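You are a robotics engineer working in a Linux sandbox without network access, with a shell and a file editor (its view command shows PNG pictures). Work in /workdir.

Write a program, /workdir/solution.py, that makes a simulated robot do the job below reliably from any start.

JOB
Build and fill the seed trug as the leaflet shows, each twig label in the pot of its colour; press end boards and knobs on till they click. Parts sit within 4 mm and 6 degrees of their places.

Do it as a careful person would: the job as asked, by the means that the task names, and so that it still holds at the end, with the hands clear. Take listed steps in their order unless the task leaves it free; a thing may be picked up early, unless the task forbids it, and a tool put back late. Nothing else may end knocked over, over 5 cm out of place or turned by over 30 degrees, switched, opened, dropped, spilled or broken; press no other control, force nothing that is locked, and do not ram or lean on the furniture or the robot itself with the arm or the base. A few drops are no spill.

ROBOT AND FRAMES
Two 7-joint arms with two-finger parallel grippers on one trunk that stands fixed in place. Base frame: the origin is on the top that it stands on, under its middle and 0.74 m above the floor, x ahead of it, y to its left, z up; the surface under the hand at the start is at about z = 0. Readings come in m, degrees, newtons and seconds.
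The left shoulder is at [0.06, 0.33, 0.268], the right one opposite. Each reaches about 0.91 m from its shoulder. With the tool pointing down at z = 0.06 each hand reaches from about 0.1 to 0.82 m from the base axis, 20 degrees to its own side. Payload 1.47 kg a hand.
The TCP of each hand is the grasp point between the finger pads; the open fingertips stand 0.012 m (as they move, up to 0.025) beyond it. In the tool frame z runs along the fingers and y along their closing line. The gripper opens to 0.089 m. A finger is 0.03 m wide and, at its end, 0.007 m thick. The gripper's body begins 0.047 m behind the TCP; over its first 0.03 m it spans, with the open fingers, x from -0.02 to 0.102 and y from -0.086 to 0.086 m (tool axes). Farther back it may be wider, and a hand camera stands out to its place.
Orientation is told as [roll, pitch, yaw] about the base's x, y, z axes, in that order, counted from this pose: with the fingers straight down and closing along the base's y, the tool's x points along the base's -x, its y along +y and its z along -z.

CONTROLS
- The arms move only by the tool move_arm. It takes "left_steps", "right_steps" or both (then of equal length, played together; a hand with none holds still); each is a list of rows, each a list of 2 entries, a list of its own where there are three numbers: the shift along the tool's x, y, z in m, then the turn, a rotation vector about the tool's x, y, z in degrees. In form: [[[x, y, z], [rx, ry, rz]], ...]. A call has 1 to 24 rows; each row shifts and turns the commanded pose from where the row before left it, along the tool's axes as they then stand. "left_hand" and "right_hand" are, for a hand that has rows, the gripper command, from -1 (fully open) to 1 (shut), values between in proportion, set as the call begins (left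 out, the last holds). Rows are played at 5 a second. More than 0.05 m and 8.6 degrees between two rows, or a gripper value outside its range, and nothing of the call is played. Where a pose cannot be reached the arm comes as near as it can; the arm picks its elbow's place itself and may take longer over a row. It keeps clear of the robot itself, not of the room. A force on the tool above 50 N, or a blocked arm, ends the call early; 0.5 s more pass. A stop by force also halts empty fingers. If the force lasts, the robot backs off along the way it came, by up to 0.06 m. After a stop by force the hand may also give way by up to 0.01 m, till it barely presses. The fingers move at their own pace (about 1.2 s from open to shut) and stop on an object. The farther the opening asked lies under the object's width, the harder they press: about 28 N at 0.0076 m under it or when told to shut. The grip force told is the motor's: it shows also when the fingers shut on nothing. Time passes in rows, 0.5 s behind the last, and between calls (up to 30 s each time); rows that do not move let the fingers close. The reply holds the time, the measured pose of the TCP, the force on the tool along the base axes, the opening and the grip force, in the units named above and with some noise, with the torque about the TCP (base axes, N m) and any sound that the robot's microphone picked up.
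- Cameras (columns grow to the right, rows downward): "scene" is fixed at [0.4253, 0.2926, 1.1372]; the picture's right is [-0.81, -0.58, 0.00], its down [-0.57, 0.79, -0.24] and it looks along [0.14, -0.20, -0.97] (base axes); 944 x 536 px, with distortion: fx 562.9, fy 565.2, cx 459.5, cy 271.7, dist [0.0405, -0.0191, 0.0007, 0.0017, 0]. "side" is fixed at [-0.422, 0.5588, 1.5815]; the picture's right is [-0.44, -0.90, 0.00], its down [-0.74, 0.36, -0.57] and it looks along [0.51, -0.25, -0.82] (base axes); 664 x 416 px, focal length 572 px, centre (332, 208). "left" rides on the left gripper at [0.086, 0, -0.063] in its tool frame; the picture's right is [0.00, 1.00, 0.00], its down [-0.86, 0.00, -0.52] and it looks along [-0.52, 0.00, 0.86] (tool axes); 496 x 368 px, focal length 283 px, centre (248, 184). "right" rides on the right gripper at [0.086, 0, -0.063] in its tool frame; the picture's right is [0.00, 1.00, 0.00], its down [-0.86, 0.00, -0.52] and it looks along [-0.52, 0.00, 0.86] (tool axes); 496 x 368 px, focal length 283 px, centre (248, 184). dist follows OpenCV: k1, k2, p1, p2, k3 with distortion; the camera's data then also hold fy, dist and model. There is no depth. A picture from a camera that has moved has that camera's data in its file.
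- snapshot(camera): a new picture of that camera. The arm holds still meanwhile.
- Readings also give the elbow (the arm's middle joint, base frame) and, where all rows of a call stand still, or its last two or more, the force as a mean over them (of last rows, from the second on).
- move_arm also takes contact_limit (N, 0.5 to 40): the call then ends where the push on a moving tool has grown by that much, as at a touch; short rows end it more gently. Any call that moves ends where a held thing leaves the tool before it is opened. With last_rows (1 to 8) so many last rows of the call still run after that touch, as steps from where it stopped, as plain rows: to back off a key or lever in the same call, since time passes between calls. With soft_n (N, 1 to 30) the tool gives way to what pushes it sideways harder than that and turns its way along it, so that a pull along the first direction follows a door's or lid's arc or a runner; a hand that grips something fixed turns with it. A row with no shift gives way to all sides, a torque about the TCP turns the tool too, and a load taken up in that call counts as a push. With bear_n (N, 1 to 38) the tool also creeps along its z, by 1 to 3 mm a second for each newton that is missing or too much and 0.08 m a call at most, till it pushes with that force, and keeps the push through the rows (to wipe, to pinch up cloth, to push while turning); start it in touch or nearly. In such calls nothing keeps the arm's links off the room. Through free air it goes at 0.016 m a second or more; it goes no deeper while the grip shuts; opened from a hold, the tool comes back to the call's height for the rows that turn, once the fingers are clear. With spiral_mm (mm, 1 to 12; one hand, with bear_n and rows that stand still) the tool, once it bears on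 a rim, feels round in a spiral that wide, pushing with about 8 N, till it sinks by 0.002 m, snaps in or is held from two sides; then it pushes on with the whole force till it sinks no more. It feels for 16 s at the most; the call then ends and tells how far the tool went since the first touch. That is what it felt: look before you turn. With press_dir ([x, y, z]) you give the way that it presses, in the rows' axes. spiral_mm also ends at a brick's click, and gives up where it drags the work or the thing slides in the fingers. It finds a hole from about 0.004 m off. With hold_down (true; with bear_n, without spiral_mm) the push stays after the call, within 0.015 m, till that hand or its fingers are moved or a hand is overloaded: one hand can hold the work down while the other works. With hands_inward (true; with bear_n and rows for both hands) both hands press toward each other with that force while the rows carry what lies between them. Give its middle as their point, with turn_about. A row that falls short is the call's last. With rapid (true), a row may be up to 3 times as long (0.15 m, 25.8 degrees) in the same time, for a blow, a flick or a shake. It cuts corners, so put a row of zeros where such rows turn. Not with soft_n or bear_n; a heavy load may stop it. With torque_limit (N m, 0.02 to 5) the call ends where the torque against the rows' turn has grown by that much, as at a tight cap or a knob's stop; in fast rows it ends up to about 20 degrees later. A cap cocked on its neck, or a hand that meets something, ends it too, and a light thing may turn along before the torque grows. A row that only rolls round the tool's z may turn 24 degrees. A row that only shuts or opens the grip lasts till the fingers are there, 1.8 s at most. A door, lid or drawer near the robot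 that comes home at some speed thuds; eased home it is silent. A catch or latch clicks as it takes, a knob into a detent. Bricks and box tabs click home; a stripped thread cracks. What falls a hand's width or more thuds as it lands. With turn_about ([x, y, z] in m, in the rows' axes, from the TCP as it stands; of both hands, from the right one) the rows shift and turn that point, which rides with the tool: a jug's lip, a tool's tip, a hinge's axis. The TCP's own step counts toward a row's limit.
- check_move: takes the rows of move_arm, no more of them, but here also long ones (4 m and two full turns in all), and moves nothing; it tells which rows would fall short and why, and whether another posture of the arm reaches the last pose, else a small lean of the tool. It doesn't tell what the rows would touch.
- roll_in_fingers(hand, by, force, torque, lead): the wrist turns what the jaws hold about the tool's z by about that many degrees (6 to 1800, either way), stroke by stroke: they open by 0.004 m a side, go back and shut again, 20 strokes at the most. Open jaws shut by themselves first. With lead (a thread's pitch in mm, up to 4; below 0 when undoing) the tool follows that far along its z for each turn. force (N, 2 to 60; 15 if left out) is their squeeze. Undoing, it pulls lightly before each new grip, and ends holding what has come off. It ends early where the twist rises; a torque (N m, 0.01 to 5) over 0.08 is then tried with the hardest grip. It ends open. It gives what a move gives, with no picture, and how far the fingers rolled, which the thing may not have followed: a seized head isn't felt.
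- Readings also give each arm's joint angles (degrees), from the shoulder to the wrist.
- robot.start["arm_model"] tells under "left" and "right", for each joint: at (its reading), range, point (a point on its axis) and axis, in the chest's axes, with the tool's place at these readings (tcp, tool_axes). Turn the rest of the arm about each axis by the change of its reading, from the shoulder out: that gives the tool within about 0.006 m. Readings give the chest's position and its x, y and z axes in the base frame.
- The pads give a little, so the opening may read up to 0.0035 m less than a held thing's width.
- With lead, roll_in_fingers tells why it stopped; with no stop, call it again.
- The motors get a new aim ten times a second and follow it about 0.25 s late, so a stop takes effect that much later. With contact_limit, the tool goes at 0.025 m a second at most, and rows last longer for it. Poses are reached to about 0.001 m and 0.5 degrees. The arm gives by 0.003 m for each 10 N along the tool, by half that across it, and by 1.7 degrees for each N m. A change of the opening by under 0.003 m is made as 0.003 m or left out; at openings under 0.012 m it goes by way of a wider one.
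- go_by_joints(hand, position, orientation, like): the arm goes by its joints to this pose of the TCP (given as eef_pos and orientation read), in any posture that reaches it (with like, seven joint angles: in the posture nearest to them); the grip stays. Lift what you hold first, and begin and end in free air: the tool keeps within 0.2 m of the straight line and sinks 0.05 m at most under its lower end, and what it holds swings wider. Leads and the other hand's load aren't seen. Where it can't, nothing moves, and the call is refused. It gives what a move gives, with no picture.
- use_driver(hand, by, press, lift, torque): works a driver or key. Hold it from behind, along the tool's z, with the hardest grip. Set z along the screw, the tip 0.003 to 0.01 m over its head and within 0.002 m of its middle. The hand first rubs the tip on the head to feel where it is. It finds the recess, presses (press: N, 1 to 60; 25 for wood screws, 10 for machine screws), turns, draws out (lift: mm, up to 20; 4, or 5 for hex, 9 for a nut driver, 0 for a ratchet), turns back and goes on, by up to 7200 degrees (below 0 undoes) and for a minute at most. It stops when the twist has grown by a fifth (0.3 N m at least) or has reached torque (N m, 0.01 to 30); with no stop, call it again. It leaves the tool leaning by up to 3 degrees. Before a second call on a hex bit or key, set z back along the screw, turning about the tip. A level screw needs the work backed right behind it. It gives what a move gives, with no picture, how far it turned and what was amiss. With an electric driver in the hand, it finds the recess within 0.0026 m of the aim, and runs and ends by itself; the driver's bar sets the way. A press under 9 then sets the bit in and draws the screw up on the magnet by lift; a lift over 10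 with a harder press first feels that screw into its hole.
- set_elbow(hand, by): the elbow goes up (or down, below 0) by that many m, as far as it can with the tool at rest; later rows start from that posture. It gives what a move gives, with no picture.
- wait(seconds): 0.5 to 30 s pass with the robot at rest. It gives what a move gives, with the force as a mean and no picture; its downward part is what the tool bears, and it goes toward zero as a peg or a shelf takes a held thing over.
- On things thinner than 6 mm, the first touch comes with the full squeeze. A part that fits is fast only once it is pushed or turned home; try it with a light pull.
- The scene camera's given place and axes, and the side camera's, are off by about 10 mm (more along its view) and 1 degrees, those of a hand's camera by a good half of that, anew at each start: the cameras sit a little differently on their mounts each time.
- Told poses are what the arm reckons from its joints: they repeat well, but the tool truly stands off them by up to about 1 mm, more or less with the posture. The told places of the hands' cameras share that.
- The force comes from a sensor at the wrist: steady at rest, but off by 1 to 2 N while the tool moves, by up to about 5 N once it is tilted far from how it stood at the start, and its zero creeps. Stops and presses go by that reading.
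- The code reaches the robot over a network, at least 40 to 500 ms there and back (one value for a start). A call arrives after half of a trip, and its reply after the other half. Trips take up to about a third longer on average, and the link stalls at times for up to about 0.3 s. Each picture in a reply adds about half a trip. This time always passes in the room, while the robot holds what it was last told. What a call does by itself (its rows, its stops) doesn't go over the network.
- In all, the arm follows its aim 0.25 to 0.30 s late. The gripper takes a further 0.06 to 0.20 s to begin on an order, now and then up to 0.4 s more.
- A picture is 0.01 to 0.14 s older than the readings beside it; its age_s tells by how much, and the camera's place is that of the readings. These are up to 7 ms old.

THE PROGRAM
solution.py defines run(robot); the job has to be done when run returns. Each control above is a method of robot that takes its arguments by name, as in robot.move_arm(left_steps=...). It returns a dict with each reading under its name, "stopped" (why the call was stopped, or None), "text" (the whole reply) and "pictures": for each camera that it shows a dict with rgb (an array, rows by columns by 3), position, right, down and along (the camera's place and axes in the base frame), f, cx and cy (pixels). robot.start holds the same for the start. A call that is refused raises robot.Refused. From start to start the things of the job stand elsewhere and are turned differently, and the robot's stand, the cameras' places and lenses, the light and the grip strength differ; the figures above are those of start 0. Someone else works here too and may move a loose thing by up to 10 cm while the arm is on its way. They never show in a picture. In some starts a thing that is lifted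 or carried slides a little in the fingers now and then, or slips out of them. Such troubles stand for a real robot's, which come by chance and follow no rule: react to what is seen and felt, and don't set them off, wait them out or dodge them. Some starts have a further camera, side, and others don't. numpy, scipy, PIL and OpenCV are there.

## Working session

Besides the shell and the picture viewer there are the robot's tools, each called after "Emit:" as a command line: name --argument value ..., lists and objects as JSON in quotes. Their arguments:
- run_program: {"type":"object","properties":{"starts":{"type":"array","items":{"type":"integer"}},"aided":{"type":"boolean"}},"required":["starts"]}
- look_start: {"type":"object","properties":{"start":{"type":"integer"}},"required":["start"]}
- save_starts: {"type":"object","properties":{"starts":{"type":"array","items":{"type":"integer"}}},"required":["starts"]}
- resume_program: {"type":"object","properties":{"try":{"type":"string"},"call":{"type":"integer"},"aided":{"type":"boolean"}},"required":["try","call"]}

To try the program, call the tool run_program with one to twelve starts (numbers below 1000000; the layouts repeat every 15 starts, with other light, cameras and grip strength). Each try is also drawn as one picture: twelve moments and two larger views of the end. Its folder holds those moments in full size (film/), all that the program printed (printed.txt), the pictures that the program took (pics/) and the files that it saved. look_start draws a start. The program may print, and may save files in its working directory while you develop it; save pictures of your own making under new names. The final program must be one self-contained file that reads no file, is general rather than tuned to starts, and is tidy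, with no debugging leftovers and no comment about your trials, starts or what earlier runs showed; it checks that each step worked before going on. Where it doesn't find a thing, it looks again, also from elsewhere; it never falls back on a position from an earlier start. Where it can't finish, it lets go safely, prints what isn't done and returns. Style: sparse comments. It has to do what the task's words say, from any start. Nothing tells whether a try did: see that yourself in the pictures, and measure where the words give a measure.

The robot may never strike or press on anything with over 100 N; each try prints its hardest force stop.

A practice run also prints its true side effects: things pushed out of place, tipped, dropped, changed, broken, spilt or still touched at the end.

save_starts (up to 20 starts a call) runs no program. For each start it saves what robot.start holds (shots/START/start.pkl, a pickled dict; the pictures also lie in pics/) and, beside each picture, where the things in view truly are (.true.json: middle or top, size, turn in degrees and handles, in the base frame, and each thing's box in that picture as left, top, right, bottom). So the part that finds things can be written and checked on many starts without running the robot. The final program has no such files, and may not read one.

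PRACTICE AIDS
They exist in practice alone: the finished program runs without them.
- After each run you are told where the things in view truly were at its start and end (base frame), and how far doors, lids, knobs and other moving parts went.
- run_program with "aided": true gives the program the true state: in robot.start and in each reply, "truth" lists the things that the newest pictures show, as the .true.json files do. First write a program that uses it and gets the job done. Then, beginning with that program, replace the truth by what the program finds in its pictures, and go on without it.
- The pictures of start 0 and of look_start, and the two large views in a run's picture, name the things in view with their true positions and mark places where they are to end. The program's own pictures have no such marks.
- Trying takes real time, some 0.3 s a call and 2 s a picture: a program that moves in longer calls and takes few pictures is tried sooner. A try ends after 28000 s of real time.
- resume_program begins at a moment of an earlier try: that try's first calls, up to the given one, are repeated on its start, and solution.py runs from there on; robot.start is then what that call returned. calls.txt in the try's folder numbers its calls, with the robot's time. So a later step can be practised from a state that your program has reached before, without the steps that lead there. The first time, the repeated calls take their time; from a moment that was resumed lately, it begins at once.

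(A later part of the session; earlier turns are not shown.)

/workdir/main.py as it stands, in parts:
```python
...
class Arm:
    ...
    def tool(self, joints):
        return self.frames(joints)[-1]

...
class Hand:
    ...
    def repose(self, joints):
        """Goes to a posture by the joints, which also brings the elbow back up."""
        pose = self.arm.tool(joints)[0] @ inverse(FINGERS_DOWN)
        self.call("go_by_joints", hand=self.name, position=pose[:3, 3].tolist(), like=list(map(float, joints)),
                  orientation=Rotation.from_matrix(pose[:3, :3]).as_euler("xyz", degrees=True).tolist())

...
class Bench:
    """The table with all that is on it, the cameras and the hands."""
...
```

```bash
cd /workdir && cat src/70_grips.py src/80_job.py dev/00_log.py dev/exp.py; cat brief.sh build.sh
```

```text
# ---------------------------------------------------------------- choosing a grip

HEIGHTS = np.array([0, 0.008, 0.02, 0.035, 0.05, 0.07, 0.095, 0.125, 0.16])
TILTS = (0, 10, -10, 20, -20, 30, -30, 40, -40, 50, -50, 60, -60)


class Grasp:
    """A way to hold a part: the tool's pose in the part's frame, and the openings (given in mm) round it."""

    def __init__(self, point, pad, width, tilt, cost=0.0, yaw=0.0, spare=16.0):
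        self.width, self.wide, self.loose = width * MM, (width + spare) * MM, (width + 9) * MM
        self.pose = (flat(*np.multiply(point, MM), yaw) @ FINGERS_DOWN @ turn("y", tilt)
                     @ shift(z=pad * MM - tip_reach(self.width)))
        self.cost = cost + abs(tilt) / 20


def off_table(height, pad, tilt):
    return max(height, 1.8 + pad * np.cos(np.radians(tilt)) + 15.3 * abs(np.sin(np.radians(tilt))))


GRASPS = {
    END: [Grasp((0, 0, z), 10, 10, tilt, (z - 87) / 20) for z in (87, 93, 99) for tilt in TILTS[:9]],
    SLAT: [Grasp((x, 0, 25), 9, 8, tilt, abs(x) / 30) for x in (0, 25, -25, 50, -50, 75, -75) for tilt in TILTS[:9]],
    PLATE: [Grasp((x, y, z), 0, width, tilt, cost + (z + 4) / 3, yaw, 34)
            for x, y, yaw, width, cost in ((0, 0, 0, 29, 0), (66, 0, 0, 29, 1.5), (-66, 0, 0, 29, 1.5),
                                           *[(x, y, 90, 25, 1.5) for x in (33, -33) for y in (35, -35)])
            for z in (-4, -1.5, 1) for tilt in (0, 8, -8, 15, -15, 20, -20) if z < 0 or not tilt],
    HANDLE: [Grasp((x, 0, off_table(0, 5, tilt)), 5, 22, tilt, abs(x) / 30, spare=20)
             for x in (0, 25, -25, 50, -50, 75, -75) for tilt in TILTS[:9]],
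    POT: [Grasp((0, 0, 43), 6, 46.5, tilt) for tilt in TILTS],
    LABEL: [Grasp((0, 0, 78), 9, 9, tilt, spare=15) for tilt in TILTS],
    KNOB: [Grasp((0, 0, off_table(10, 6, tilt)), 6, 19.5, tilt, spare=20) for tilt in TILTS[:9]],
}
RISE = {END: 0.095, SLAT: 0.07, PLATE: 0.07, HANDLE: 0.05, POT: 0.07, LABEL: 0.07, KNOB: 0.05}


def alike(pose, shape):
    return np.array([pose @ turn("z", yaw) for yaw in range(0, 360, shape.repeat or 15)])


class Stand:
    """A tool pose at which a part is taken or left, with the pose straight above it from which the tool comes."""

    def __init__(self, part, tool, above, joints, cost):
        self.part, self.tool, self.above, self.joints, self.cost = part, tool, above, joints, cost


def stands(hand, shape, poses, grasp, opening, obstacles, tool_in_part=None):
    """The part's poses at which the hand can come down from above with this grasp."""
    tool_in_part = grasp.pose if tool_in_part is None else tool_in_part
    poses = poses[hand.arm.solve(poses @ tool_in_part)[1]]
    if not len(poses):
        return []
    tools = np.array([shift(z=height) for height in HEIGHTS]) @ (poses @ tool_in_part)[:, None]
    opened, carried = hand_boxes(opening), shape.boxes.at(inverse(tool_in_part))
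    fingers = opened + finger_boxes(grasp.width)
    gaps = fingers.at(tools).gaps(obstacles, 0.015).reshape(len(poses), len(HEIGHTS), -1).min(2)
    found = []
    for pose, column, gap in zip(poses, tools, gaps):
        if gap[:4].min() < 0.0012 or fingers.at(column[0]).bottom().min() < 0.0005:
            continue
        joints, fine = hand.arm.solve(column)
        fine &= (gap > 0.0012) & (abs(joints[:, 6] - joints[0, 6]) < 90)
        fine &= hand.arm_room(joints, obstacles) > 0.015
        fine &= hand.robot_room(joints, opened, hand.other.body(hand.other.parked)) > 0.012
        clear = (HEIGHTS >= RISE[shape]) & (gap > 0.012) & (room(carried, column, obstacles, 0.015) > 0.01)
        tops = np.nonzero(clear & np.logical_and.accumulate(fine))[0]
        if len(tops):
            tight = 3 * ramp(gap[:tops[0] + 1].min(), 0.007, 0.001)
            strain = ramp(joints[:tops[0] + 1, 3].min(), 60, 25) + 0.5 * ramp(abs(joints[0, 6]), 130, 170)
            found.append(Stand(pose, column[0], column[tops[0]], joints[0], tight + strain))
    return found


class Plan:
    def __init__(self, hand, grasp, take, leave):
        self.hand, self.grasp, self.take, self.leave = hand, grasp, take, leave
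        turning = abs(take.joints - leave.joints).max() + abs(take.joints - hand.joints).max()
        self.cost = grasp.cost + take.cost + leave.cost + turning / 400


def best_plan(bench, thing, goal, hands=None):
    """The best hand and grasp to bring the thing to the goal, or None."""
    obstacles, best = bench.obstacles(thing), None
    for grasp in sorted(GRASPS[thing.shape], key=lambda grasp: grasp.cost):
        if best and grasp.cost > best.cost - 0.4:
            break
        for hand in hands or bench.hands:
            takes = stands(hand, thing.shape, alike(thing.pose, thing.shape), grasp, grasp.wide, obstacles)
            leaves = takes and stands(hand, thing.shape, alike(goal, thing.shape), grasp, grasp.loose, obstacles)
            plans = [Plan(hand, grasp, take, leave) for take in takes for leave in leaves]
            best = min(plans + [best] * bool(best), key=lambda plan: plan.cost, default=None)
    return best


# ---------------------------------------------------------------- the job

GATES = {END: [0.019], SLAT: [0.042], PLATE: [0.125, 0.026], POT: [0.032], LABEL: [0.043], HANDLE: [0.028],
         KNOB: [0.016]}
SEATED = {END: 0.004, SLAT: 0.003, PLATE: 0.003, POT: 0.005, LABEL: 0.004, HANDLE: 0.003, KNOB: 0.005}
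CLICKING = (END, KNOB)


class Place:
    """Where a part is to go: a seat in the frame of what will carry it."""

    def __init__(self, shape, carrier, seat, colour=""):
        self.shape, self.carrier, self.seat, self.colour = shape, carrier, seat, colour
        self.thing = None

    @property
    def pose(self):
        return self.carrier.pose @ self.seat if self.carrier else self.seat


def leaflet_steps(floor):
    return [*[Place(END, floor, flat(x, 0, 0.014, 90)) for x in (-0.105, 0.105)],
            *[Place(SLAT, floor, shift(0, y, 0.0155)) for y in (0.0702, -0.0702)],
            Place(PLATE, floor, shift(z=0.032)),
            *[Place(shape, floor, shift(x * MM, y * MM, z), colour)
              for shape, z in ((POT, 0.014), (LABEL, 0.024)) for colour, (x, y) in POT_PLACES.items()],
            Place(HANDLE, floor, shift(z=0.126)),
            *[Place(KNOB, floor, shift(x, 0, 0.138)) for x in (-0.105, 0.105)]]


class Job:
    def __init__(self, robot):
        self.bench = Bench(robot)
        self.steps = []

    def prepare(self):
        """Surveys the table; the trug's back is the side toward the leaflet."""
        bench = self.bench
        bench.survey()
        floor = bench.all_of(FLOOR)[0]
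        for leaflet in bench.all_of(LEAFLET):
            if apply(inverse(floor.pose), leaflet.pose[:3, 3])[1] < 0:
                floor.move(floor.pose @ turn("z", 180))
        self.steps = leaflet_steps(floor)

    def pick(self, things, place):
        """Takes up the handiest of the things; returns the hand."""
        bench = self.bench
        for _ in range(5):
            plans = {thing: best_plan(bench, thing, place.pose) for thing in things}
            thing = min(things, key=lambda thing: plans[thing].cost if plans[thing] else np.inf)
            plan, believed = plans[thing], thing.pose
            if not plan:
                raise Trouble(f"no way to take the {thing}")
            hand = plan.hand
            hand.set_opening(plan.grasp.wide)
            hand.travel(plan.take.above)
            view = bench.picture(hand)
            bench.notice([view])
            if not bench.place_by_sight(thing, [view], NUDGED):
                raise Trouble(f"the {thing} is not where it was")
            if apart(thing.pose, believed) < 0.006:
                break
        thing.move(nearest_turn(thing.pose, thing.shape, plan.take.part))
        tool = thing.pose @ plan.grasp.pose
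        rise = plan.take.above[2, 3] - plan.take.tool[2, 3]
        way = straight(hand.pose, raised(tool, rise * 0.85), 0.01) + straight(raised(tool, rise * 0.85), tool, 0.005)
        if hand.follow(way, contact_limit=7):
            raise Trouble(f"the fingers met something by the {thing}")
        hand.arrive(tool, 0.0013)
        hand.set_opening(0.0)
        if abs(hand.opening - plan.grasp.width + MM) > 0.004:
            raise Trouble(f"the fingers missed the {thing}")
        hand.take(thing, plan.grasp)
        if hand.follow(straight(hand.pose, raised(hand.pose, rise), 0.01)):
            raise Trouble(f"the {thing} is stuck")
        return hand

    def stand_for(self, hand, place):
        """Where the hand has to be to leave its part at the place, as it holds it now."""
        thing = hand.held
        options = stands(hand, thing.shape, alike(place.pose, thing.shape), hand.grasp, hand.grasp.loose,
                         self.bench.obstacles(thing), inverse(hand.grip))
        if not options:
            raise Trouble(f"the {thing} cannot be put in as it is held")
        return min(options, key=lambda stand: stand.cost + abs(stand.joints - hand.joints).max() / 400)

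    def post_watcher(self, hand, stand):
        """Brings the other hand's camera to where it sees the held part go in; True if there is such a place."""
        thing, bench = hand.held, self.bench
        poses = [raised(stand.part, height) for height in GATES[thing.shape]]
        points = np.concatenate([apply(pose, thing.shape.edges["point"][:60]) for pose in poses])
        others = hand.body() + hand.body(stand.joints)

        def broadside(lenses):
            sight = unit(lenses[:, :3, 3] - points.mean(0))
            return 0.4 + abs(sight @ stand.tool[:3, 1])

        return bool(bench.go_to_look(bench.viewpoints(hand.other, points, (0.17, 0.22, 0.28, 0.36), (20, 32, 45, 58),
                                                      broadside, others, [thing])))

    def sight_held(self, hand, place, watched):
        """Measures where the held part is against what is to carry it."""
        thing, bench = hand.held, self.bench
        views = [bench.picture(one) for one in [hand.other] * watched + [hand]]
        slack = {thing: GRIPPED, **({place.carrier: NUDGED} if place.carrier else {})}
        hand.square_grip()
        if place.carrier not in [None, *bench.notice(views)]:
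            raise Trouble(f"the {place.carrier} is not where it was")
        tries = []
        for search in (False, True):
            if search:
                hand.find_slide(views)
            fit(views, slack, bench.things, (6, 4, 2.5, 1.5), axes={thing: hand.pose})
            tries.append((support(views, [thing], bench.things)[0], thing.pose))
            if tries[-1][0] > 0.75:
                break
        share, pose = max(tries, key=lambda one: one[0])
        thing.move(pose)
        hand.grip = inverse(hand.pose) @ pose
        return views

    def tool_for(self, hand, place, height=0.0):
        thing = hand.held
        return nearest_turn(raised(place.pose, height), thing.shape, thing.pose) @ inverse(hand.grip)

    def line_up(self, hand, place, gate, watched):
        hand.glide(self.tool_for(hand, place, gate), 0.005, contact_limit=6)
        for _ in range(3):
            self.sight_held(hand, place, watched)
            goal = self.tool_for(hand, place, gate)
            off = apart(hand.pose, goal) + angle_between(hand.pose, goal) / 600
            if off > 0.0012:
                hand.glide(goal, 0.005, contact_limit=6)
            if off < 0.004:
                break

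    def height(self, hand, place):
        return hand.held.pose[2, 3] - place.pose[2, 3]

    def lower(self, hand, place, height, enough):
        """Lowers the held part to a height over its seat, feeling round for the way in if it catches."""
        for catches in range(3):
            step = 0.002 if self.height(hand, place) - height < 0.05 else 0.004
            goal = raised(hand.pose, height - self.height(hand, place)) if catches else self.tool_for(hand, place, height)
            hand.glide(goal, step, contact_limit=5)
            if self.height(hand, place) > enough and catches < 2:
                hand.bear(9, **({"spiral_mm": 3} if catches else {}))
            if self.height(hand, place) <= enough:
                return True
        return False

    def insert(self, hand, place, watched):
        gates = GATES[hand.held.shape]
        stages = [(gate, below, below + 0.004) for gate, below in zip(gates, gates[1:])]
        stages.append((gates[-1], -0.002 - 0.006 * (hand.held.shape is LABEL), SEATED[hand.held.shape]))
        for _ in range(3):
            for gate, below, enough in stages:
                if self.height(hand, place) > gate - 0.004:
                    self.line_up(hand, place, gate, watched)
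                if not self.lower(hand, place, below, enough):
                    break
            else:
                return
            hand.glide(raised(hand.pose, gate + 0.002 - self.height(hand, place)), 0.005)
        raise Trouble(f"the {hand.held} does not go in")

    def press(self, hand):
        """Bears down ever harder till there is a click."""
        for force in (12, 17, 23, 30, 38):
            hand.bear(force)
            if "snap" in self.bench.state["text"]:
                return True
        return False

    def put(self, hand, place):
        thing, bench = hand.held, self.bench
        stand = self.stand_for(hand, place)
        hand.travel(stand.above)
        watched = self.post_watcher(hand, stand)
        self.insert(hand, place, watched)
        goal = self.tool_for(hand, place)
        log('LEFT', dz(goal, hand.pose))
        if thing.shape in CLICKING:
            log('PRESSED', self.press(hand), dz(goal, hand.pose))
        self.sight_held(hand, place, watched)
        log('SEAT', dz(nearest_turn(place.pose, thing.shape, thing.pose), thing.pose))
        hand.held = None
        hand.set_opening(hand.grasp.loose)
        thing.rest_on(place.carrier)
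        thing.move(nearest_turn(place.pose, thing.shape, thing.pose))
        place.thing = thing
        hand.glide(raised(hand.pose, stand.above[2, 3] - stand.tool[2, 3]), 0.01)
        views = [bench.picture(one) for one in [hand.other] * watched + [hand]]
        before = thing.pose
        fit(views, {thing: np.array([.003, .003, .003, .05, .05, .05])}, bench.things, (6, 4, 2.5, 1.5))
        log('AFTER', thing, dz(before, thing.pose), support(views, [thing], bench.things))
        thing.move(before)

    def mount(self, place):
        done = [step.thing for step in self.steps]
        things = [thing for thing in self.bench.all_of(place.shape) if thing.colour == place.colour and thing not in done]
        self.put(self.pick(things, place), place)


# ======== development only
import time as _time, pickle as _pickle, traceback as _tb
_T0=_time.time()
def pz(p): return '(%.1f %.1f %.1f y%.1f l%.1f)'%(*(p[:3,3]*1e3),yaw_of(p),lean_of(p))
def dz(a,b):
    d=untwist(inverse(a)@b); return '[%.1f %.1f %.1f | %.1f %.1f %.1f]'%(*(d[:3]*1e3),*np.degrees(d[3:]))
_LOG=[]
def log(*a):
    _LOG.append('%3d %s'%(Spy.calls,' '.join(map(str,a))))
    if len(_LOG)%20==0: flush()
def flush(): open('log.txt','w').write('\n'.join(_LOG)+'\n')
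class Spy:
    calls=0; pics=[]
    def __init__(s,r): s.r=r; s.start=r.start; s.Refused=r.Refused
    def __getattr__(s,m):
        def f(**k):
            Spy.calls+=1
            o=getattr(s.r,m)(**k)
            if m=='snapshot': return o
            h=k.get('hand') or ('left' if 'left_steps' in k else 'right')
            if m=='check_move': log('check',o['text']); return o
            extra=[l for l in o['text'].split('\n') if not l.startswith(('left_','right_','time','chest','left joints','right joints','stops so'))]
            log('  .',m[:4],h[0],len(k.get(h+'_steps',[])),' '.join(f'{a[:5]}={b:.2g}' for a,b in k.items() if isinstance(b,(int,float))),'t%.0f'%o['time'],
                (np.array(o[h+'_eef_pos'])*1e3).round(1).tolist(),'F',o[h+'_ft_force'],'w%.1f'%(o[h+'_grip_width']*1e3),'q',np.round(o[h+'_joint angles']).astype(int).tolist(),' | '.join(extra).replace('the force on the tool changed by as much as was asked; the commanded pose now lies on the row\'s line, as far along as the tool got','TOUCH')[:300])
            return o
        return f
def _draw(view,things,S=2):
    im=cv2.resize((255*(view.rgb/255)**.75).astype(np.uint8),None,fx=S,fy=S,interpolation=cv2.INTER_CUBIC)
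    for t in things:
        e,o=view.visible_edges(t,solids(things,t))
        for u,k in zip((view.project(e['point'])+.5)*S-.5,o):
            cv2.circle(im,(int(round(u[0])),int(round(u[1]))),1,(255,0,255) if k else (0,255,255),-1)
    return im
def _freeze(bench):
    return dict(things=[(t.shape.name,t.pose,t.colour,bench.things.index(t.carrier) if t.carrier in bench.things else -1,t.tints) for t in bench.things],
        cams={h.name:(h.camera.pose,h.camera.table) for h in bench.hands}|{'scene':(bench.scene.pose,bench.scene.table)},
        held={h.name:(bench.things.index(h.held),h.grip,h.held_width) for h in bench.hands if h.held},table=bench.table,berth=bench.berth,
        state={k:v for k,v in bench.state.items() if k not in('pictures','truth','text')})
def _thaw(bench,d):
    shapes={s.name:s for s in (FLOOR,END,SLAT,PLATE,HANDLE,POT,LABEL,KNOB,END_RACK,SLAT_RACK,HOLDER,LEAFLET)}
    bench.things=[Thing(shapes[n],p) for n,p,*_ in d['things']]
    for t,(n,p,c,k,ti) in zip(bench.things,d['things']):
        t.colour,t.tints=c,list(ti)
        if k>=0: t.rest_on(bench.things[k])
    for h in bench.hands:
        h.camera.pose,h.camera.table=d['cams'][h.name]
        h.held=None
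        if h.name in d['held']: k,h.grip,h.held_width=d['held'][h.name]; h.held=bench.things[k]
    bench.scene.pose,bench.scene.table=d['cams']['scene']; bench.table=d['table']; bench.berth=d['berth']
_SNAPS={}
_pic=Bench.picture
def _picture(self,hand=None):
    v=_pic(self,hand); v.call=Spy.calls; v.name=hand.name if hand else 'scene'
    _SNAPS[Spy.calls]=(v.name,_freeze(self)); log('PIC',v.name); return v
Bench.picture=_picture
def _wrap(cls,name,show):
    f=getattr(cls,name)
    def g(self,*a,**k):
        t=_time.process_time(); r=f(self,*a,**k); m=show(self,r,*a,**k)
        if m: log(name,m,'cpu%.1f'%(_time.process_time()-t))
        return r
    setattr(cls,name,g)
_wrap(Bench,'find_again',lambda s,r,t,*a,**k:f'{t} {r} {pz(t.pose)}')
_wrap(Bench,'take_stock',lambda s,r,v:s.missing() and 'missing '+str([m.name for m in s.missing()]))
_wrap(Bench,'calibrate',lambda s,r,v:f'{bool(r)} '+' '.join(dz(np.eye(4),c.pose) for c in [h.camera for h in s.hands]+[s.scene])+' nudges '+' '.join(dz(np.eye(4),x.nudge) for x in r or []))
_wrap(Hand,'route',lambda s,r,g:'NONE' if r is None else None)
def dump(bench):
    flush(); _pickle.dump((_SNAPS,_freeze(bench)),open('snaps.pkl','wb'))
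    print('real %.0f s cpu %.0f s'%(_time.time()-_T0,_time.process_time()))
_sh=Job.sight_held
def _sh2(s,hand,place,w):
    f=place.carrier.pose if place.carrier else None;v=_sh(s,hand,place,w);T=s.bench.things
    log('HELD',hand.held,'slide',dz(np.eye(4),hand.grip@hand.grasp.pose),'carrier',f is not None and dz(f,place.carrier.pose),'sup',[np.round(support([x],[hand.held],T),2).tolist() for x in v],f is not None and [np.round(support([x],place.carrier.with_load(),T),2).tolist() for x in v],'off',dz(s.tool_for(hand,place),hand.pose));return v
Job.sight_held=_sh2
_wrap(Job,'pick',lambda s,h,*a:f'{h.held} {h.name} tilt {180-lean_of(h.grasp.pose):.0f} {pz(h.held.pose)}')
_wrap(Job,'post_watcher',lambda s,r,*a:str(r))
def run(robot):
    j=Job(Spy(robot));b=j.bench
    try:
        j.prepare(); _pickle.dump(_freeze(b),open('world.pkl','wb'))
        for st in j.steps:
            if st.shape in (HANDLE,KNOB) and not all(x.thing for x in j.steps[:2]): continue
            if st.shape is LABEL and not any(x.thing and x.colour==st.colour for x in j.steps): continue
            try: j.mount(st)
            except Trouble as e:
                log('TROUBLE',e); print(Spy.calls,e)
                if any(h.held for h in b.hands): break
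                for h in b.hands: b.picture(h)
                for h in b.hands:
                    if h.opening<0.004: h.set_opening(0.03)
                    if h.pose[2,3]<0.2: h.glide(raised(h.pose,0.05))
        for h in b.hands: h.park()
        b.picture()
    except Exception: print(_tb.format_exc()[-600:])
    dump(b)
#!/bin/bash
grep -E " pick |LEFT|PRESSED|AFTER|TROUBLE|spira|heard|find_again|NONE|post_watcher False|left the|missing" runs/$1*/log.txt | sed -E 's/np.float64\(([0-9]\.[0-9]{0,2})[0-9]*\)/\1/; s/ cpu[0-9.]+//' | cut -c1-${2:-170}
#!/bin/bash
cd /workdir; cat src/*.py > main.py; cat main.py $@ > solution.py; python3 -m py_compile solution.py
```

```bash
cd /workdir; cat lab.py; cat t_v.py; ls; ls runs
```

```text
import sys,time,json,glob,pickle,os
exec(open('/workdir/main.py').read()); exec(open('/workdir/dev/00_log.py').read())
from PIL import Image
from tools import load_cam,sheet
ST0=pickle.load(open('/workdir/shots/0/start.pkl','rb'))
def body_of(st,q=None):
    out=[MAST]
    for h in HANDS:
        arm=Arm(st['arm_model'][h],st['chest position'])
        j=st[h+'_joint angles'] if q is None else q[h]
        out+=arm.links(j)+[arm.column,hand_boxes(FULL_OPENING).at(arm.tool(j))]
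    return join(out)
def draw(view,things,S=1.0,crop=None,gamma=0.75,body=False):
    im=cv2.resize((255*(view.rgb/255)**gamma).astype(np.uint8),None,fx=S,fy=S,interpolation=cv2.INTER_CUBIC)
    if body:
        m=cv2.resize(view.free_of(view.body),im.shape[1::-1],interpolation=cv2.INTER_NEAREST)
        im[cv2.morphologyEx(m,cv2.MORPH_GRADIENT,np.ones((2,2)))>0]=(255,255,0)
    for t in things:
        e,o=view.visible_edges(t,solids(things,t))
        for u,k in zip((view.project(e['point'])+.5)*S-.5,o):
            cv2.circle(im,(int(round(u[0])),int(round(u[1]))),int(S>=1.9),(255,0,255) if k else (0,255,255),-1)
    if crop: im=im[max(0,int(crop[1]*S)):int(crop[3]*S),max(0,int(crop[0]*S)):int(crop[2]*S)]
    return im
class Run:
    """Replays the pictures of a run offline."""
    class Refused(Exception): pass
    def __init__(s,name):
        s.dir=glob.glob(f'/workdir/runs/{name}*')[0]; s.snaps,s.final=pickle.load(open(s.dir+'/snaps.pkl','rb')); s.start=ST0
        s.files=sorted(f for f in glob.glob(s.dir+'/pics/*.png') if not os.path.basename(f).startswith('000'))
        s.files.sort(key=lambda f:int(os.path.basename(f).split('_')[0])); s.calls=sorted(s.snaps); s.bench=Bench(s)
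    def snapshot(s,camera): return {'pictures':{camera:load_cam(s.files[s.calls.index(s.call)])}}
    def view(s,call,world=None):
        s.call=call; name,d=s.snaps[call]; b=s.bench
        if world!='keep': _thaw(b,d if world is None else s.final if world=='final' else s.snaps[world][1])
        b.state=d['state']
        return _pic(b,next((h for h in b.hands if h.name==name),None))
def residuals(pairs,things,round_=False,reach=2.5):
    """pairs: (view,thing). Prints the median outward miss (mm) of each edge."""
    G={}
    for v,t in pairs:
        e,o=v.visible_edges(t,solids(things,t))
        if not len(e): continue
        px,n,w=v.match(e,o,reach); d=np.linalg.norm(e['point']-v.eye,axis=1)
        m=((px-v.project(e['point']))*n).sum(1)*d/v.lens[0,0]*1e3; l=placed(e,inverse(t.pose))
        for q,al,f,oo,mm,ww,dd in zip(l['point']*1e3,l['along'],l['faces'],o,m,w,d):
            if ww<.3 or dd>.4: continue
            if round_: key=('ring' if abs(al[2])<.01 else 'side',round(float(q[2]),1),round(float(np.hypot(*q[:2])),1),'out' if oo else 'in')
            else: key=tuple('*' if abs(a)>.1 else str(round(abs(x) if i<2 else x,1)) for i,(x,a) in enumerate(zip(q,al)))+('out' if oo else 'in',)
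            G.setdefault(key,[]).append(mm)
    for k in sorted(G):
        if len(G[k])>=10: print(k,len(G[k]),'%.2f ±%.2f'%(np.median(G[k]),1.5*np.median(abs(G[k]-np.median(G[k])))),end=' ; ')
    print()
__all__=[k for k in list(globals()) if not k.startswith('__')]
from lab import *
r=Run(sys.argv[1]); ims=[]
for c in map(int,sys.argv[2:]):
    v=r.view(c); ims.append(draw(v,r.bench.things,1.0 if v.size[0]>600 else 1.3))
sheet(ims,'v/a.png',cols=2 if len(ims)>1 else 1)
__pycache__
brief.sh
build.sh
cache
dev
fitlib.py
lab.py
layouts.py
m_col.py
m_end.py
m_end2.py
m_fix.py
m_floor.py
m_rest.py
main.py
pics
runs
shots
solution.py
src
start0
t_c.py
t_cal.py
t_find.py
t_h.py
t_l.py
t_plan.py
t_r.py
t_s.py
t_shape.py
t_surf.py
t_v.py
tools.py
v
x_base.py
002_start13
003_start0
004_start3
005_start0
006_start0
007_start5
008_start15
008_start16
008_start17
008_start18
008_start19
008_start21
008_start22
008_start23
008_start24
008_start25
008_start26
008_start27
009_start0
010_start0
011_start0
012_start0
013_start0
014_start0
015_start0
015_start1
015_start3
```

View /workdir/start0/pics/000_scene.png

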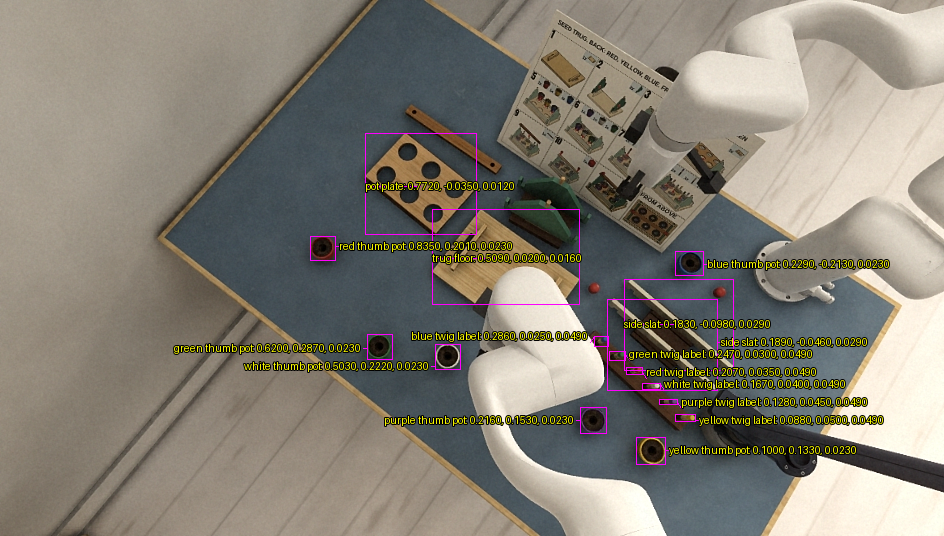

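```bash
cd /workdir && ./brief.sh 015_start1 190; ls runs/015_start1; cat runs/015_start1/printed.txt | head -40
```

```text
 19 route NONE
 19 route NONE
 23 route NONE
 35 pick end board right tilt 0 (465.8 -165.7 113.0 y-179.2 l0.0)
 48 LEFT [0.6 0.4 -1.5 | -0.0 0.0 0.4]
 51   . move r 6 bear_=23 t182 [602.6, 29.1, 127.8] F [-5.6, -6.0, 22.1] w10.0 q [-2, 57, 60, 72, -48, 76, -28] heard: snap
 51 PRESSED True [1.4 1.2 0.0 | -0.0 0.1 0.2]
 57 AFTER end board [-0.6 0.8 0.8 | 0.1 0.1 -0.2] (0.91, 123)
 63 pick end board right tilt 0 (465.7 -111.3 114.0 y-179.4 l0.3)
 75 LEFT [0.4 0.4 -1.0 | 0.2 -0.5 -0.2]
 80   . move r 6 bear_=38 t248 [393.7, 53.2, 102.4] F [-6.7, -10.0, 36.8] w10.0 q [-9, 34, 64, 116, -38, 54, -10] heard: snap
 80 PRESSED True [3.6 0.1 13.1 | -0.2 0.2 -0.2]
 86 AFTER end board [0.7 -0.5 -0.3 | -0.1 0.1 -0.0] (0.90, 103)
 87 route NONE
 94 pick slat left tilt 0 (191.9 -118.8 81.8 y171.5 l0.3)
104 LEFT [-0.3 -0.1 -0.9 | 0.0 0.3 -0.3]
110 AFTER slat [0.4 0.1 0.2 | 0.6 -0.1 0.2] (0.99, 143)
117 pick slat left tilt 0 (183.9 -170.4 82.4 y171.3 l0.1)
126 LEFT [0.4 -0.2 -0.4 | -0.0 -0.2 -0.0]
132 AFTER slat [-0.2 -1.1 -1.2 | -0.1 -0.1 -0.1] (0.94, 68)
138 pick pot plate right tilt 15 (755.7 -21.6 79.6 y179.2 l0.0)
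147 find_again knob False (617.2 -119.5 -0.1 y0.0 l0.0)
161 LEFT [-0.5 -0.6 0.4 | -0.0 0.2 -0.1]
167 AFTER pot plate [0.2 -0.7 -0.4 | -0.0 0.0 -0.1] (0.90, 304)
175 pick red pot left tilt 30 (858.9 94.7 70.7 y165.4 l0.1)
189 LEFT [0.6 0.4 0.3 | -0.2 0.4 -0.1]
195 AFTER red pot [-1.0 0.8 -1.1 | 1.7 1.3 0.0] (0.89, 55)
201 pick yellow pot left tilt 0 (458.6 231.3 70.3 y149.7 l0.1)
211 LEFT [-0.5 -0.7 -1.2 | 0.1 0.0 -0.0]
217 AFTER yellow pot [4.1 1.0 -0.1 | 0.9 -4.5 -0.0] (0.75, 56)
222 find_again purple pot True (253.9 159.2 -0.0 y0.1 l0.0)
225 TROUBLE the fingers missed the blue pot
232 find_again blue pot False (276.8 286.3 0.1 y135.0 l0.0)
235 pick purple pot right tilt 0 (253.2 159.0 70.5 y150.5 l0.0)
248 LEFT [0.1 0.3 -0.5 | -0.2 -0.1 0.0]
254 AFTER purple pot [0.4 0.4 0.3 | -0.5 0.2 0.2] (0.82, 69)
260 pick white pot left tilt 0 (668.2 266.4 69.5 y-89.9 l0.1)
269 find_again blue pot False (276.8 286.3 0.1 y135.0 l0.0)
271 LEFT [0.1 0.5 -0.1 | 0.2 -0.2 -0.0]
273 find_again blue pot False (276.8 286.3 0.1 y135.0 l0.0)
277 AFTER white pot [-1.6 -0.5 -0.4 | -0.2 1.1 -0.3] (0.84, 71)
283 pick green pot left tilt 0 (717.9 145.5 70.0 y-105.0 l0.0)
289 find_again blue pot False (276.8 286.3 0.1 y135.0 l0.0)
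291 LEFT [1.0 0.8 -0.1 | 0.1 -0.0 -0.0]
293 find_again blue pot False (276.8 286.3 0.1 y135.0 l0.0)
297 AFTER green pot [-0.8 1.2 -0.8 | 1.1 -0.1 -0.1] (0.68, 61)
305 pick red label left tilt 0 (246.6 -37.2 75.4 y179.7 l0.2)
311 find_again slat rack True (188.2 -139.9 -0.0 y171.0 l0.0)
311 find_again blue pot False (276.8 286.3 0.1 y135.0 l0.0)
313 LEFT [-0.1 -0.0 -2.2 | -0.0 0.0 -0.0]
315 find_again blue pot False (276.8 286.3 0.1 y135.0 l0.0)
319 AFTER red label [0.1 -0.6 0.8 | 0.0 -1.0 0.1] (0.92, 76)
325 pick yellow label left tilt 0 (125.8 -38.0 75.4 y-179.5 l0.2)
330 find_again blue pot False (276.8 286.3 0.1 y135.0 l0.0)
333 find_again blue pot False (276.8 286.3 0.1 y135.0 l0.0)
334 LEFT [0.5 0.5 -3.4 | 0.1 0.0 0.0]
336 find_again blue pot False (276.8 286.3 0.1 y135.0 l0.0)
340 AFTER yellow label [-2.7 -1.2 0.9 | -0.2 0.8 0.2] (0.96, 76)
346 pick purple label left tilt 0 (166.6 -38.5 75.9 y-179.8 l0.2)
352 find_again blue pot False (276.8 286.3 0.1 y135.0 l0.0)
355 find_again blue pot False (276.8 286.3 0.1 y135.0 l0.0)
356 LEFT [1.5 0.3 -2.7 | 0.0 0.3 0.0]
358 find_again blue pot False (276.8 286.3 0.1 y135.0 l0.0)
362 AFTER purple label [-0.6 -0.3 1.4 | 0.1 0.0 0.1] (0.85, 77)
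369 pick white label left tilt 0 (206.2 -37.2 75.6 y-179.3 l0.0)
374 find_again blue pot False (276.8 286.3 0.1 y135.0 l0.0)
379   . move l 6 bear_=9 spira=3 t911 [500.2, 73.5, 117.8] F [-1.1, -2.4, 7.7] w8.9 q [19, 15, 12, 118, -4, 47, 42] the left tool went since the first touch: [-0.0006, 0.0022, -0.002]
379 LEFT [0.9 -1.7 -2.9 | -0.8 0.6 0.0]
381 find_again blue pot False (276.8 286.3 0.1 y135.0 l0.0)
385 AFTER white label [1.9 0.3 1.2 | 0.3 -0.1 -0.1] (0.89, 77)
393 pick green label left tilt 0 (286.9 -36.6 75.5 y180.0 l0.3)
402 LEFT [0.6 -0.1 -2.5 | 0.2 0.1 0.0]
408 AFTER green label [-1.4 -1.9 0.7 | -0.1 -0.3 0.0] (0.88, 76)
414 pick handle right tilt 30 (852.2 -172.5 49.6 y177.1 l0.0)
424 find_again slat rack True (179.9 -149.3 -0.0 y178.6 l0.0)
426 LEFT [0.5 -0.5 0.5 | 0.1 -0.0 0.1]
428 find_again leaflet False (490.5 -303.4 -0.1 y-179.3 l0.0)
432 AFTER handle [-0.4 -0.2 0.2 | -0.1 -0.0 -0.1] (0.90, 133)
435 find_again leaflet False (490.5 -303.4 -0.1 y-179.3 l0.0)
438 pick knob right tilt 0 (619.0 -118.6 50.0 y134.6 l0.2)
445 LEFT [0.2 0.1 -1.5 | 0.0 0.3 -0.0]
447   . move r 6 bear_=17 t1063 [603.4, 27.4, 165.6] F [-5.9, -5.9, 14.7] w19.2 q [26, 40, 11, 72, -8, 69, 72] heard: snap
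447 PRESSED True [0.8 0.2 1.4 | 0.2 0.4 0.2]
453 AFTER knob [-0.8 1.0 -1.1 | 1.5 0.3 0.3] (1.0, 47)
456 route NONE
456 route NONE
456 TROUBLE no free way for the left arm
calls.txt
film
film.png
log.txt
pics
printed.txt
snaps.pkl
solution.py
world.pkl
225 the fingers missed the blue pot
456 no free way for the left arm
real 701 s cpu 123 s
```

```bash
cd /workdir && grep -E "^(21[89]|22[0-9]) " runs/015_start1/log.txt | cut -c1-260; OMP_NUM_THREADS=1 python3 t_v.py 015_start1 222 226 227
```

```text
218   . move r 1 right=-0.41 t553 [605.1, -111.0, 187.5] F [-0.3, -0.2, 1.2] w62.9 q [-7, 54, 28, 56, 18, 100, 60] 
219   . move l 19  t558 [497.5, 464.4, 271.4] F [0.1, 0.2, 0.0] w55.9 q [-12, -3, -5, 113, -1, 70, -30] 
220   . move l 18  t562 [151.3, 667.6, 326.0] F [0.3, 0.3, 0.2] w55.9 q [-43, -28, -25, 125, -12, 81, 12] 
221   . move r 24  t568 [273.9, 286.9, 129.6] F [-0.2, 0.0, -0.1] w62.9 q [59, 43, 18, 73, -13, 66, 123] 
222 PIC right
222 find_again purple pot True (253.9 159.2 -0.0 y0.1 l0.0) cpu0.0
223   . move r 19 conta=7 t572 [277.3, 287.1, 62.9] F [-0.3, -0.4, 3.2] w64.0 q [59, 48, 16, 77, -15, 57, 124] 
224   . move r 4  t574 [276.6, 286.1, 59.2] F [-0.2, -1.1, 2.5] w64.0 q [59, 48, 16, 76, -15, 58, 124] 
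225   . move r 1 right=1 t576 [276.7, 285.9, 57.7] F [-0.4, -0.1, -0.2] w0.0 q [59, 48, 17, 76, -14, 58, 123] 
225 TROUBLE the fingers missed the blue pot
226 PIC left
227 PIC right
228   . move r 1 right=0.32 t577 [276.7, 285.9, 57.7] F [-0.4, -0.2, -0.2] w30.0 q [59, 48, 17, 76, -14, 58, 123] 
229   . move r 7  t579 [276.4, 286.0, 107.4] F [-0.3, 0.0, -0.2] w30.0 q [59, 44, 17, 74, -13, 63, 123] 
```

View /workdir/v/a.png

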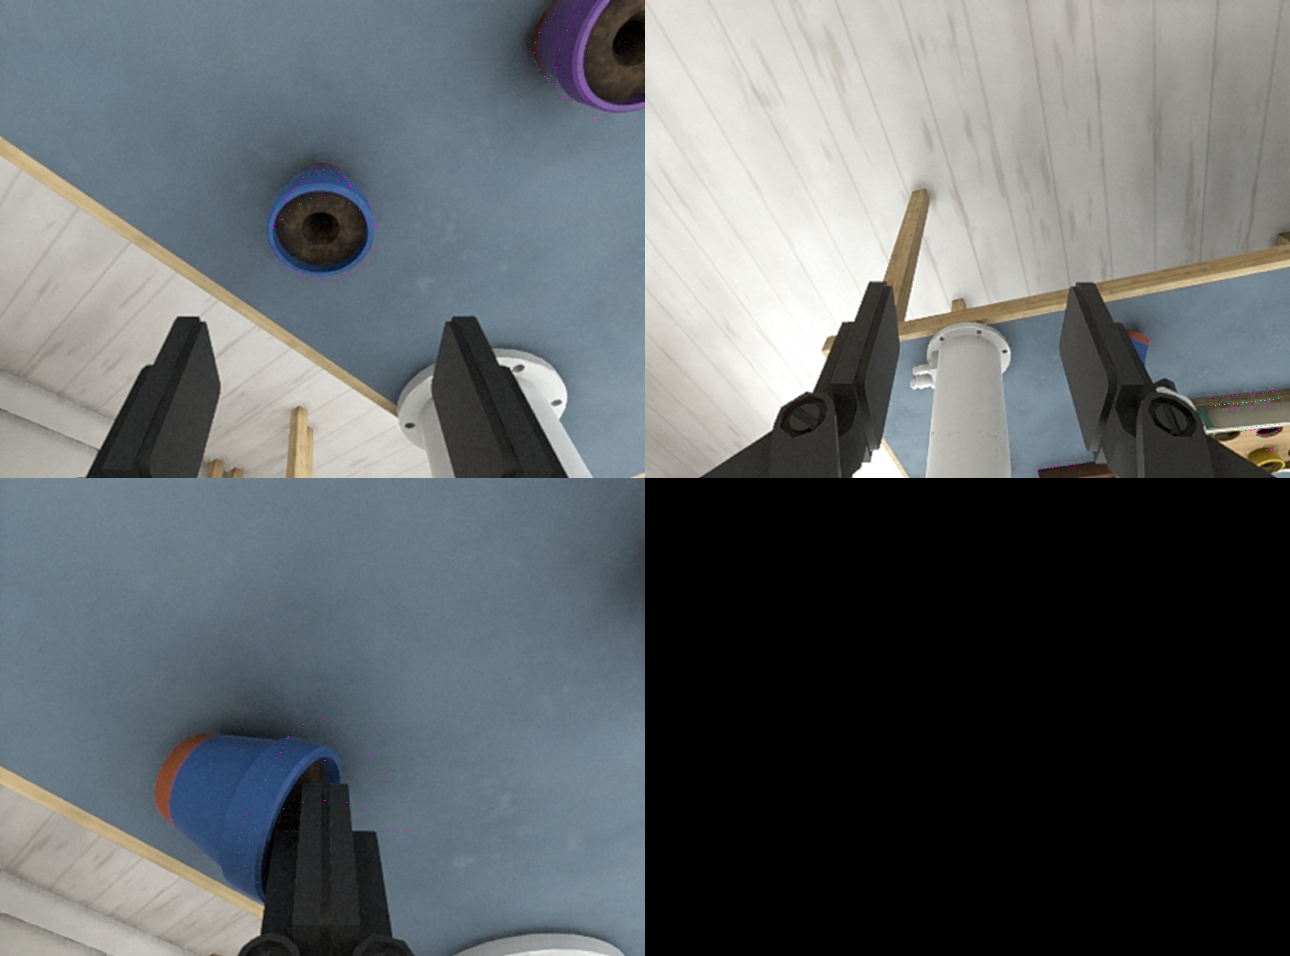

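```bash
cd /workdir && grep -E "^(12[0-6]|15[0-6]|16[3-9]|17[2-7]) " runs/015_start3/log.txt | cut -c1-330; echo; grep -E "^(24[5-9]|250) " runs/015_start0/log.txt | cut -c1-330
```

```text
120   . move l 1 left_=0.62 t362 [385.2, 101.0, 58.0] F [-0.7, 0.0, 0.4] w16.8 q [5, 5, 29, 144, -5, 32, 132] the right forearm leant on something, up to 40 N | hardest press of base, trunk or arm so far: 55 N
121   . move l 11  t365 [384.9, 100.8, 127.6] F [-0.7, 0.0, 0.4] w16.8 q [6, -6, 30, 141, 4, 44, 125] the right forearm leant on something, up to 40 N | hardest press of base, trunk or arm so far: 55 N
122 PIC right
123 PIC left
123 AFTER slat [0.0 -0.2 1.3 | -1.3 0.0 0.0] (np.float64(0.7851239669421488), 121)
124   . move r 1 right=-0.42 t367 [523.1, 23.6, 197.3] F [0.5, 0.2, 0.4] w62.9 q [172, -66, -113, 59, -12, 97, 75] the right forearm leant on something, up to 41 N | hardest press of base, trunk or arm so far: 55 N
125   . move r 19  t371 [696.5, -2.2, 96.8] F [0.4, 0.2, 0.2] w62.9 q [176, -82, -93, 55, -82, 85, 47] right hand out of reach, approached as far as the arm can: row 14 (row 14: joint 1 at its end (1 is at the shoulder); short by 0.013 m and 5.0 degrees) | the right forearm leant on something, up to 41 N | hardest press of base,
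125 TROUBLE the right arm fell short
126 PIC left
150 PIC left
150 AFTER red pot [1.1 1.1 1.4 | 1.0 0.1 0.0] (np.float64(0.8354430379746836), 79)
151   . move r 1 right=-0.41 t432 [581.9, 6.3, 268.8] F [0.5, -0.3, 0.2] w62.9 q [160, -96, -60, 70, -55, 94, -62] hardest press of base, trunk or arm so far: 55 N
151 route NONE cpu0.8
152   . move l 15  t436 [430.7, 493.5, 278.0] F [-0.3, 0.2, 0.3] w56.0 q [-4, -12, -10, 122, -19, 74, 63] hardest press of base, trunk or arm so far: 55 N
153   . move l 15  t440 [150.1, 666.8, 326.4] F [-0.6, 0.0, 0.4] w56.0 q [-22, -35, -39, 124, -21, 85, 21] hardest press of base, trunk or arm so far: 55 N
154   . move r 15  t444 [370.5, 129.8, 186.2] F [0.7, -0.3, 0.2] w62.9 q [173, -76, -82, 91, -57, 90, 35] hardest press of base, trunk or arm so far: 55 N
155   . move r 15  t445 [333.3, 140.3, 179.9] F [0.7, -0.2, 0.4] w62.9 q [175, -61, -92, 97, -47, 80, 46] right hand out of reach, approached as far as the arm can: row 3 (row 3: joint 1 at its end (1 is at the shoulder); short by 0.014 m and 4.0 degrees) | hardest press of base, trunk or arm so far: 55 N
155 TROUBLE the right arm fell short
156 PIC left
163   . move l 22  t472 [130.8, -191.8, 131.2] F [-0.9, -0.1, 0.4] w62.9 q [52, 13, 26, 124, 20, 35, 107] hardest press of base, trunk or arm so far: 55 N
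164   . move l 4  t474 [133.1, -194.0, 129.4] F [-1.0, 0.2, 0.2] w62.9 q [52, 14, 26, 123, 19, 36, 108] hardest press of base, trunk or arm so far: 55 N
165 PIC left
166   . move l 19 conta=7 t479 [133.4, -193.3, 58.9] F [-0.9, 0.2, 0.4] w62.9 q [53, 23, 26, 125, 19, 24, 104] hardest press of base, trunk or arm so far: 55 N
167   . move l 1 left_=1 t481 [133.5, -193.3, 59.1] F [-0.8, 0.1, 0.6] w46.3 q [53, 23, 25, 125, 19, 24, 105] hardest press of base, trunk or arm so far: 55 N
168   . move l 11  t482 [133.0, -193.5, 100.8] F [-0.5, 0.3, 0.1] w20.9 q [53, 17, 26, 125, 19, 30, 106] hardest press of base, trunk or arm so far: 55 N | stopped in row 6 (left hand): the held thing left the tool; the commanded pose is now the measured one
168 TROUBLE the blue pot slipped out of the left hand
169 PIC left
172   . move l 22  t493 [504.6, 249.5, 263.1] F [-1.0, -0.3, 0.4] w0.0 q [13, -9, -8, 122, 12, 62, 57] hardest press of base, trunk or arm so far: 55 N
173   . move l 22  t498 [149.6, 667.3, 327.6] F [-0.2, 0.0, 0.5] w0.0 q [-21, -36, -40, 124, -22, 85, 22] hardest press of base, trunk or arm so far: 55 N
174   . move r 19  t502 [519.1, -428.6, 366.1] F [0.8, 0.0, 0.4] w62.9 q [86, -45, -68, 98, -38, 93, 81] hardest press of base, trunk or arm so far: 55 N
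175   . move r 19  t507 [422.3, 132.8, 374.1] F [0.7, -0.3, 0.4] w62.9 q [175, -42, -95, 74, -31, 86, 121] hardest press of base, trunk or arm so far: 55 N
176   . move r 18  t508 [421.3, 133.8, 374.1] F [0.9, -0.2, 0.3] w62.9 q [175, -43, -94, 74, -32, 86, 122] right hand out of reach, approached as far as the arm can: row 1 (row 1: joint 1 at its end (1 is at the shoulder); short by 0.038 m and 2.0 degrees) | hardest press of base, trunk or arm so far: 55 N
176 TROUBLE the right arm fell short
177 PIC left

245 PIC right
246 PIC left
246 AFTER blue pot [0.2 -0.9 -1.3 | -1.1 -0.5 0.2] (np.float64(0.48214285714285715), 56)
247   . move r 1 right=-0.41 t603 [559.2, -127.0, 187.3] F [0.6, 0.2, 0.3] w62.9 q [148, -56, -117, 78, -4, 89, 70] 
248   . move l 23  t608 [420.0, 612.1, 451.5] F [0.1, -0.8, -1.2] w55.1 q [4, 1, -42, 79, 0, 100, 8] 
249   . move l 22  t614 [150.8, 668.2, 326.4] F [0.2, -0.8, -0.5] w55.1 q [-14, -39, -44, 124, -26, 87, 26] 
250   . move r 23  t616 [313.6, 115.6, 260.2] F [0.4, -0.1, 0.0] w62.9 q [175, -42, -95, 94, -32, 86, 117] right hand out of reach, approached as far as the arm can: row 11 (row 11: joint 1 at its end (1 is at the shoulder); short by 0.027 m and 3.0 degrees)
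250 TROUBLE the right arm fell short
```

```bash
cd /workdir && ls -la runs/015_start3/film | head -20; head -8 runs/015_start3/calls.txt | cut -c1-200; grep -n "go_b" runs/015_start3/log.txt | cut -c1-250; grep -c leant runs/015_start*/log.txt; grep -m1 leant runs/015_start3/log.txt | cut -c1-300
cat > dev/joints.py <<'E'
def run(robot):
    b=Bench(robot); h=b.hands[1]
    goal=np.array([-25.,35,0,75,0,70,-60])
    print(h.joints, h.arm.tool(goal)[0][:3,3], h.arm.sign)
    t=b.state['time']; h.repose(goal); print(b.state['text'], b.state['time']-t)
E
./build.sh dev/joints.py
```

```text
total 3116
drwxr-xr-x 2 agent agent   4096 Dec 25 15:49 .
drwxr-xr-x 4 agent agent   4096 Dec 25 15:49 ..
-rw-r--r-- 1 agent agent 275500 Jan  1  1970 00_0s.png
-rw-r--r-- 1 agent agent 264999 Jan  1  1970 01_38s.png
-rw-r--r-- 1 agent agent 269797 Jan  1  1970 02_60s.png
-rw-r--r-- 1 agent agent 267668 Jan  1  1970 03_128s.png
-rw-r--r-- 1 agent agent 269576 Jan  1  1970 04_154s.png
-rw-r--r-- 1 agent agent 261224 Jan  1  1970 05_197s.png
-rw-r--r-- 1 agent agent 260440 Jan  1  1970 06_238s.png
-rw-r--r-- 1 agent agent 261587 Jan  1  1970 07_299s.png
-rw-r--r-- 1 agent agent 257147 Jan  1  1970 08_357s.png
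-rw-r--r-- 1 agent agent 253952 Jan  1  1970 09_445s.png
-rw-r--r-- 1 agent agent 253127 Jan  1  1970 10_526s.png
-rw-r--r-- 1 agent agent 271204 Jan  1  1970 11_614s.png
1 2.0 s move_arm
2 5.9 s go_by_joints
3 7.6 s move_arm
4 11.6 s go_by_joints
5 11.8 s snapshot
6 38.3 s move_arm
7 41.8 s move_arm
8 42.0 s snapshot
2:  2   . go_b l 0  t6 [150.1, 668.7, 325.4] F [-0.2, 0.1, 0.0] w88.8 q [-73, -25, -2, 125, -1, 80, 1] 
4:  4   . go_b r 0  t12 [150.1, -668.8, 325.9] F [0.0, 0.2, 0.1] w88.8 q [-73, -25, -2, 125, -1, 80, 1] 
runs/015_start0/log.txt:0
runs/015_start1/log.txt:0
runs/015_start3/log.txt:10
111   . move r 18  t348 [522.5, 23.6, 199.1] F [0.7, 0.0, 0.0] w88.8 q [172, -66, -113, 59, -11, 98, 75] the right forearm leant on something, up to 49 N | hardest press of base, trunk or arm so far: 49 N
```

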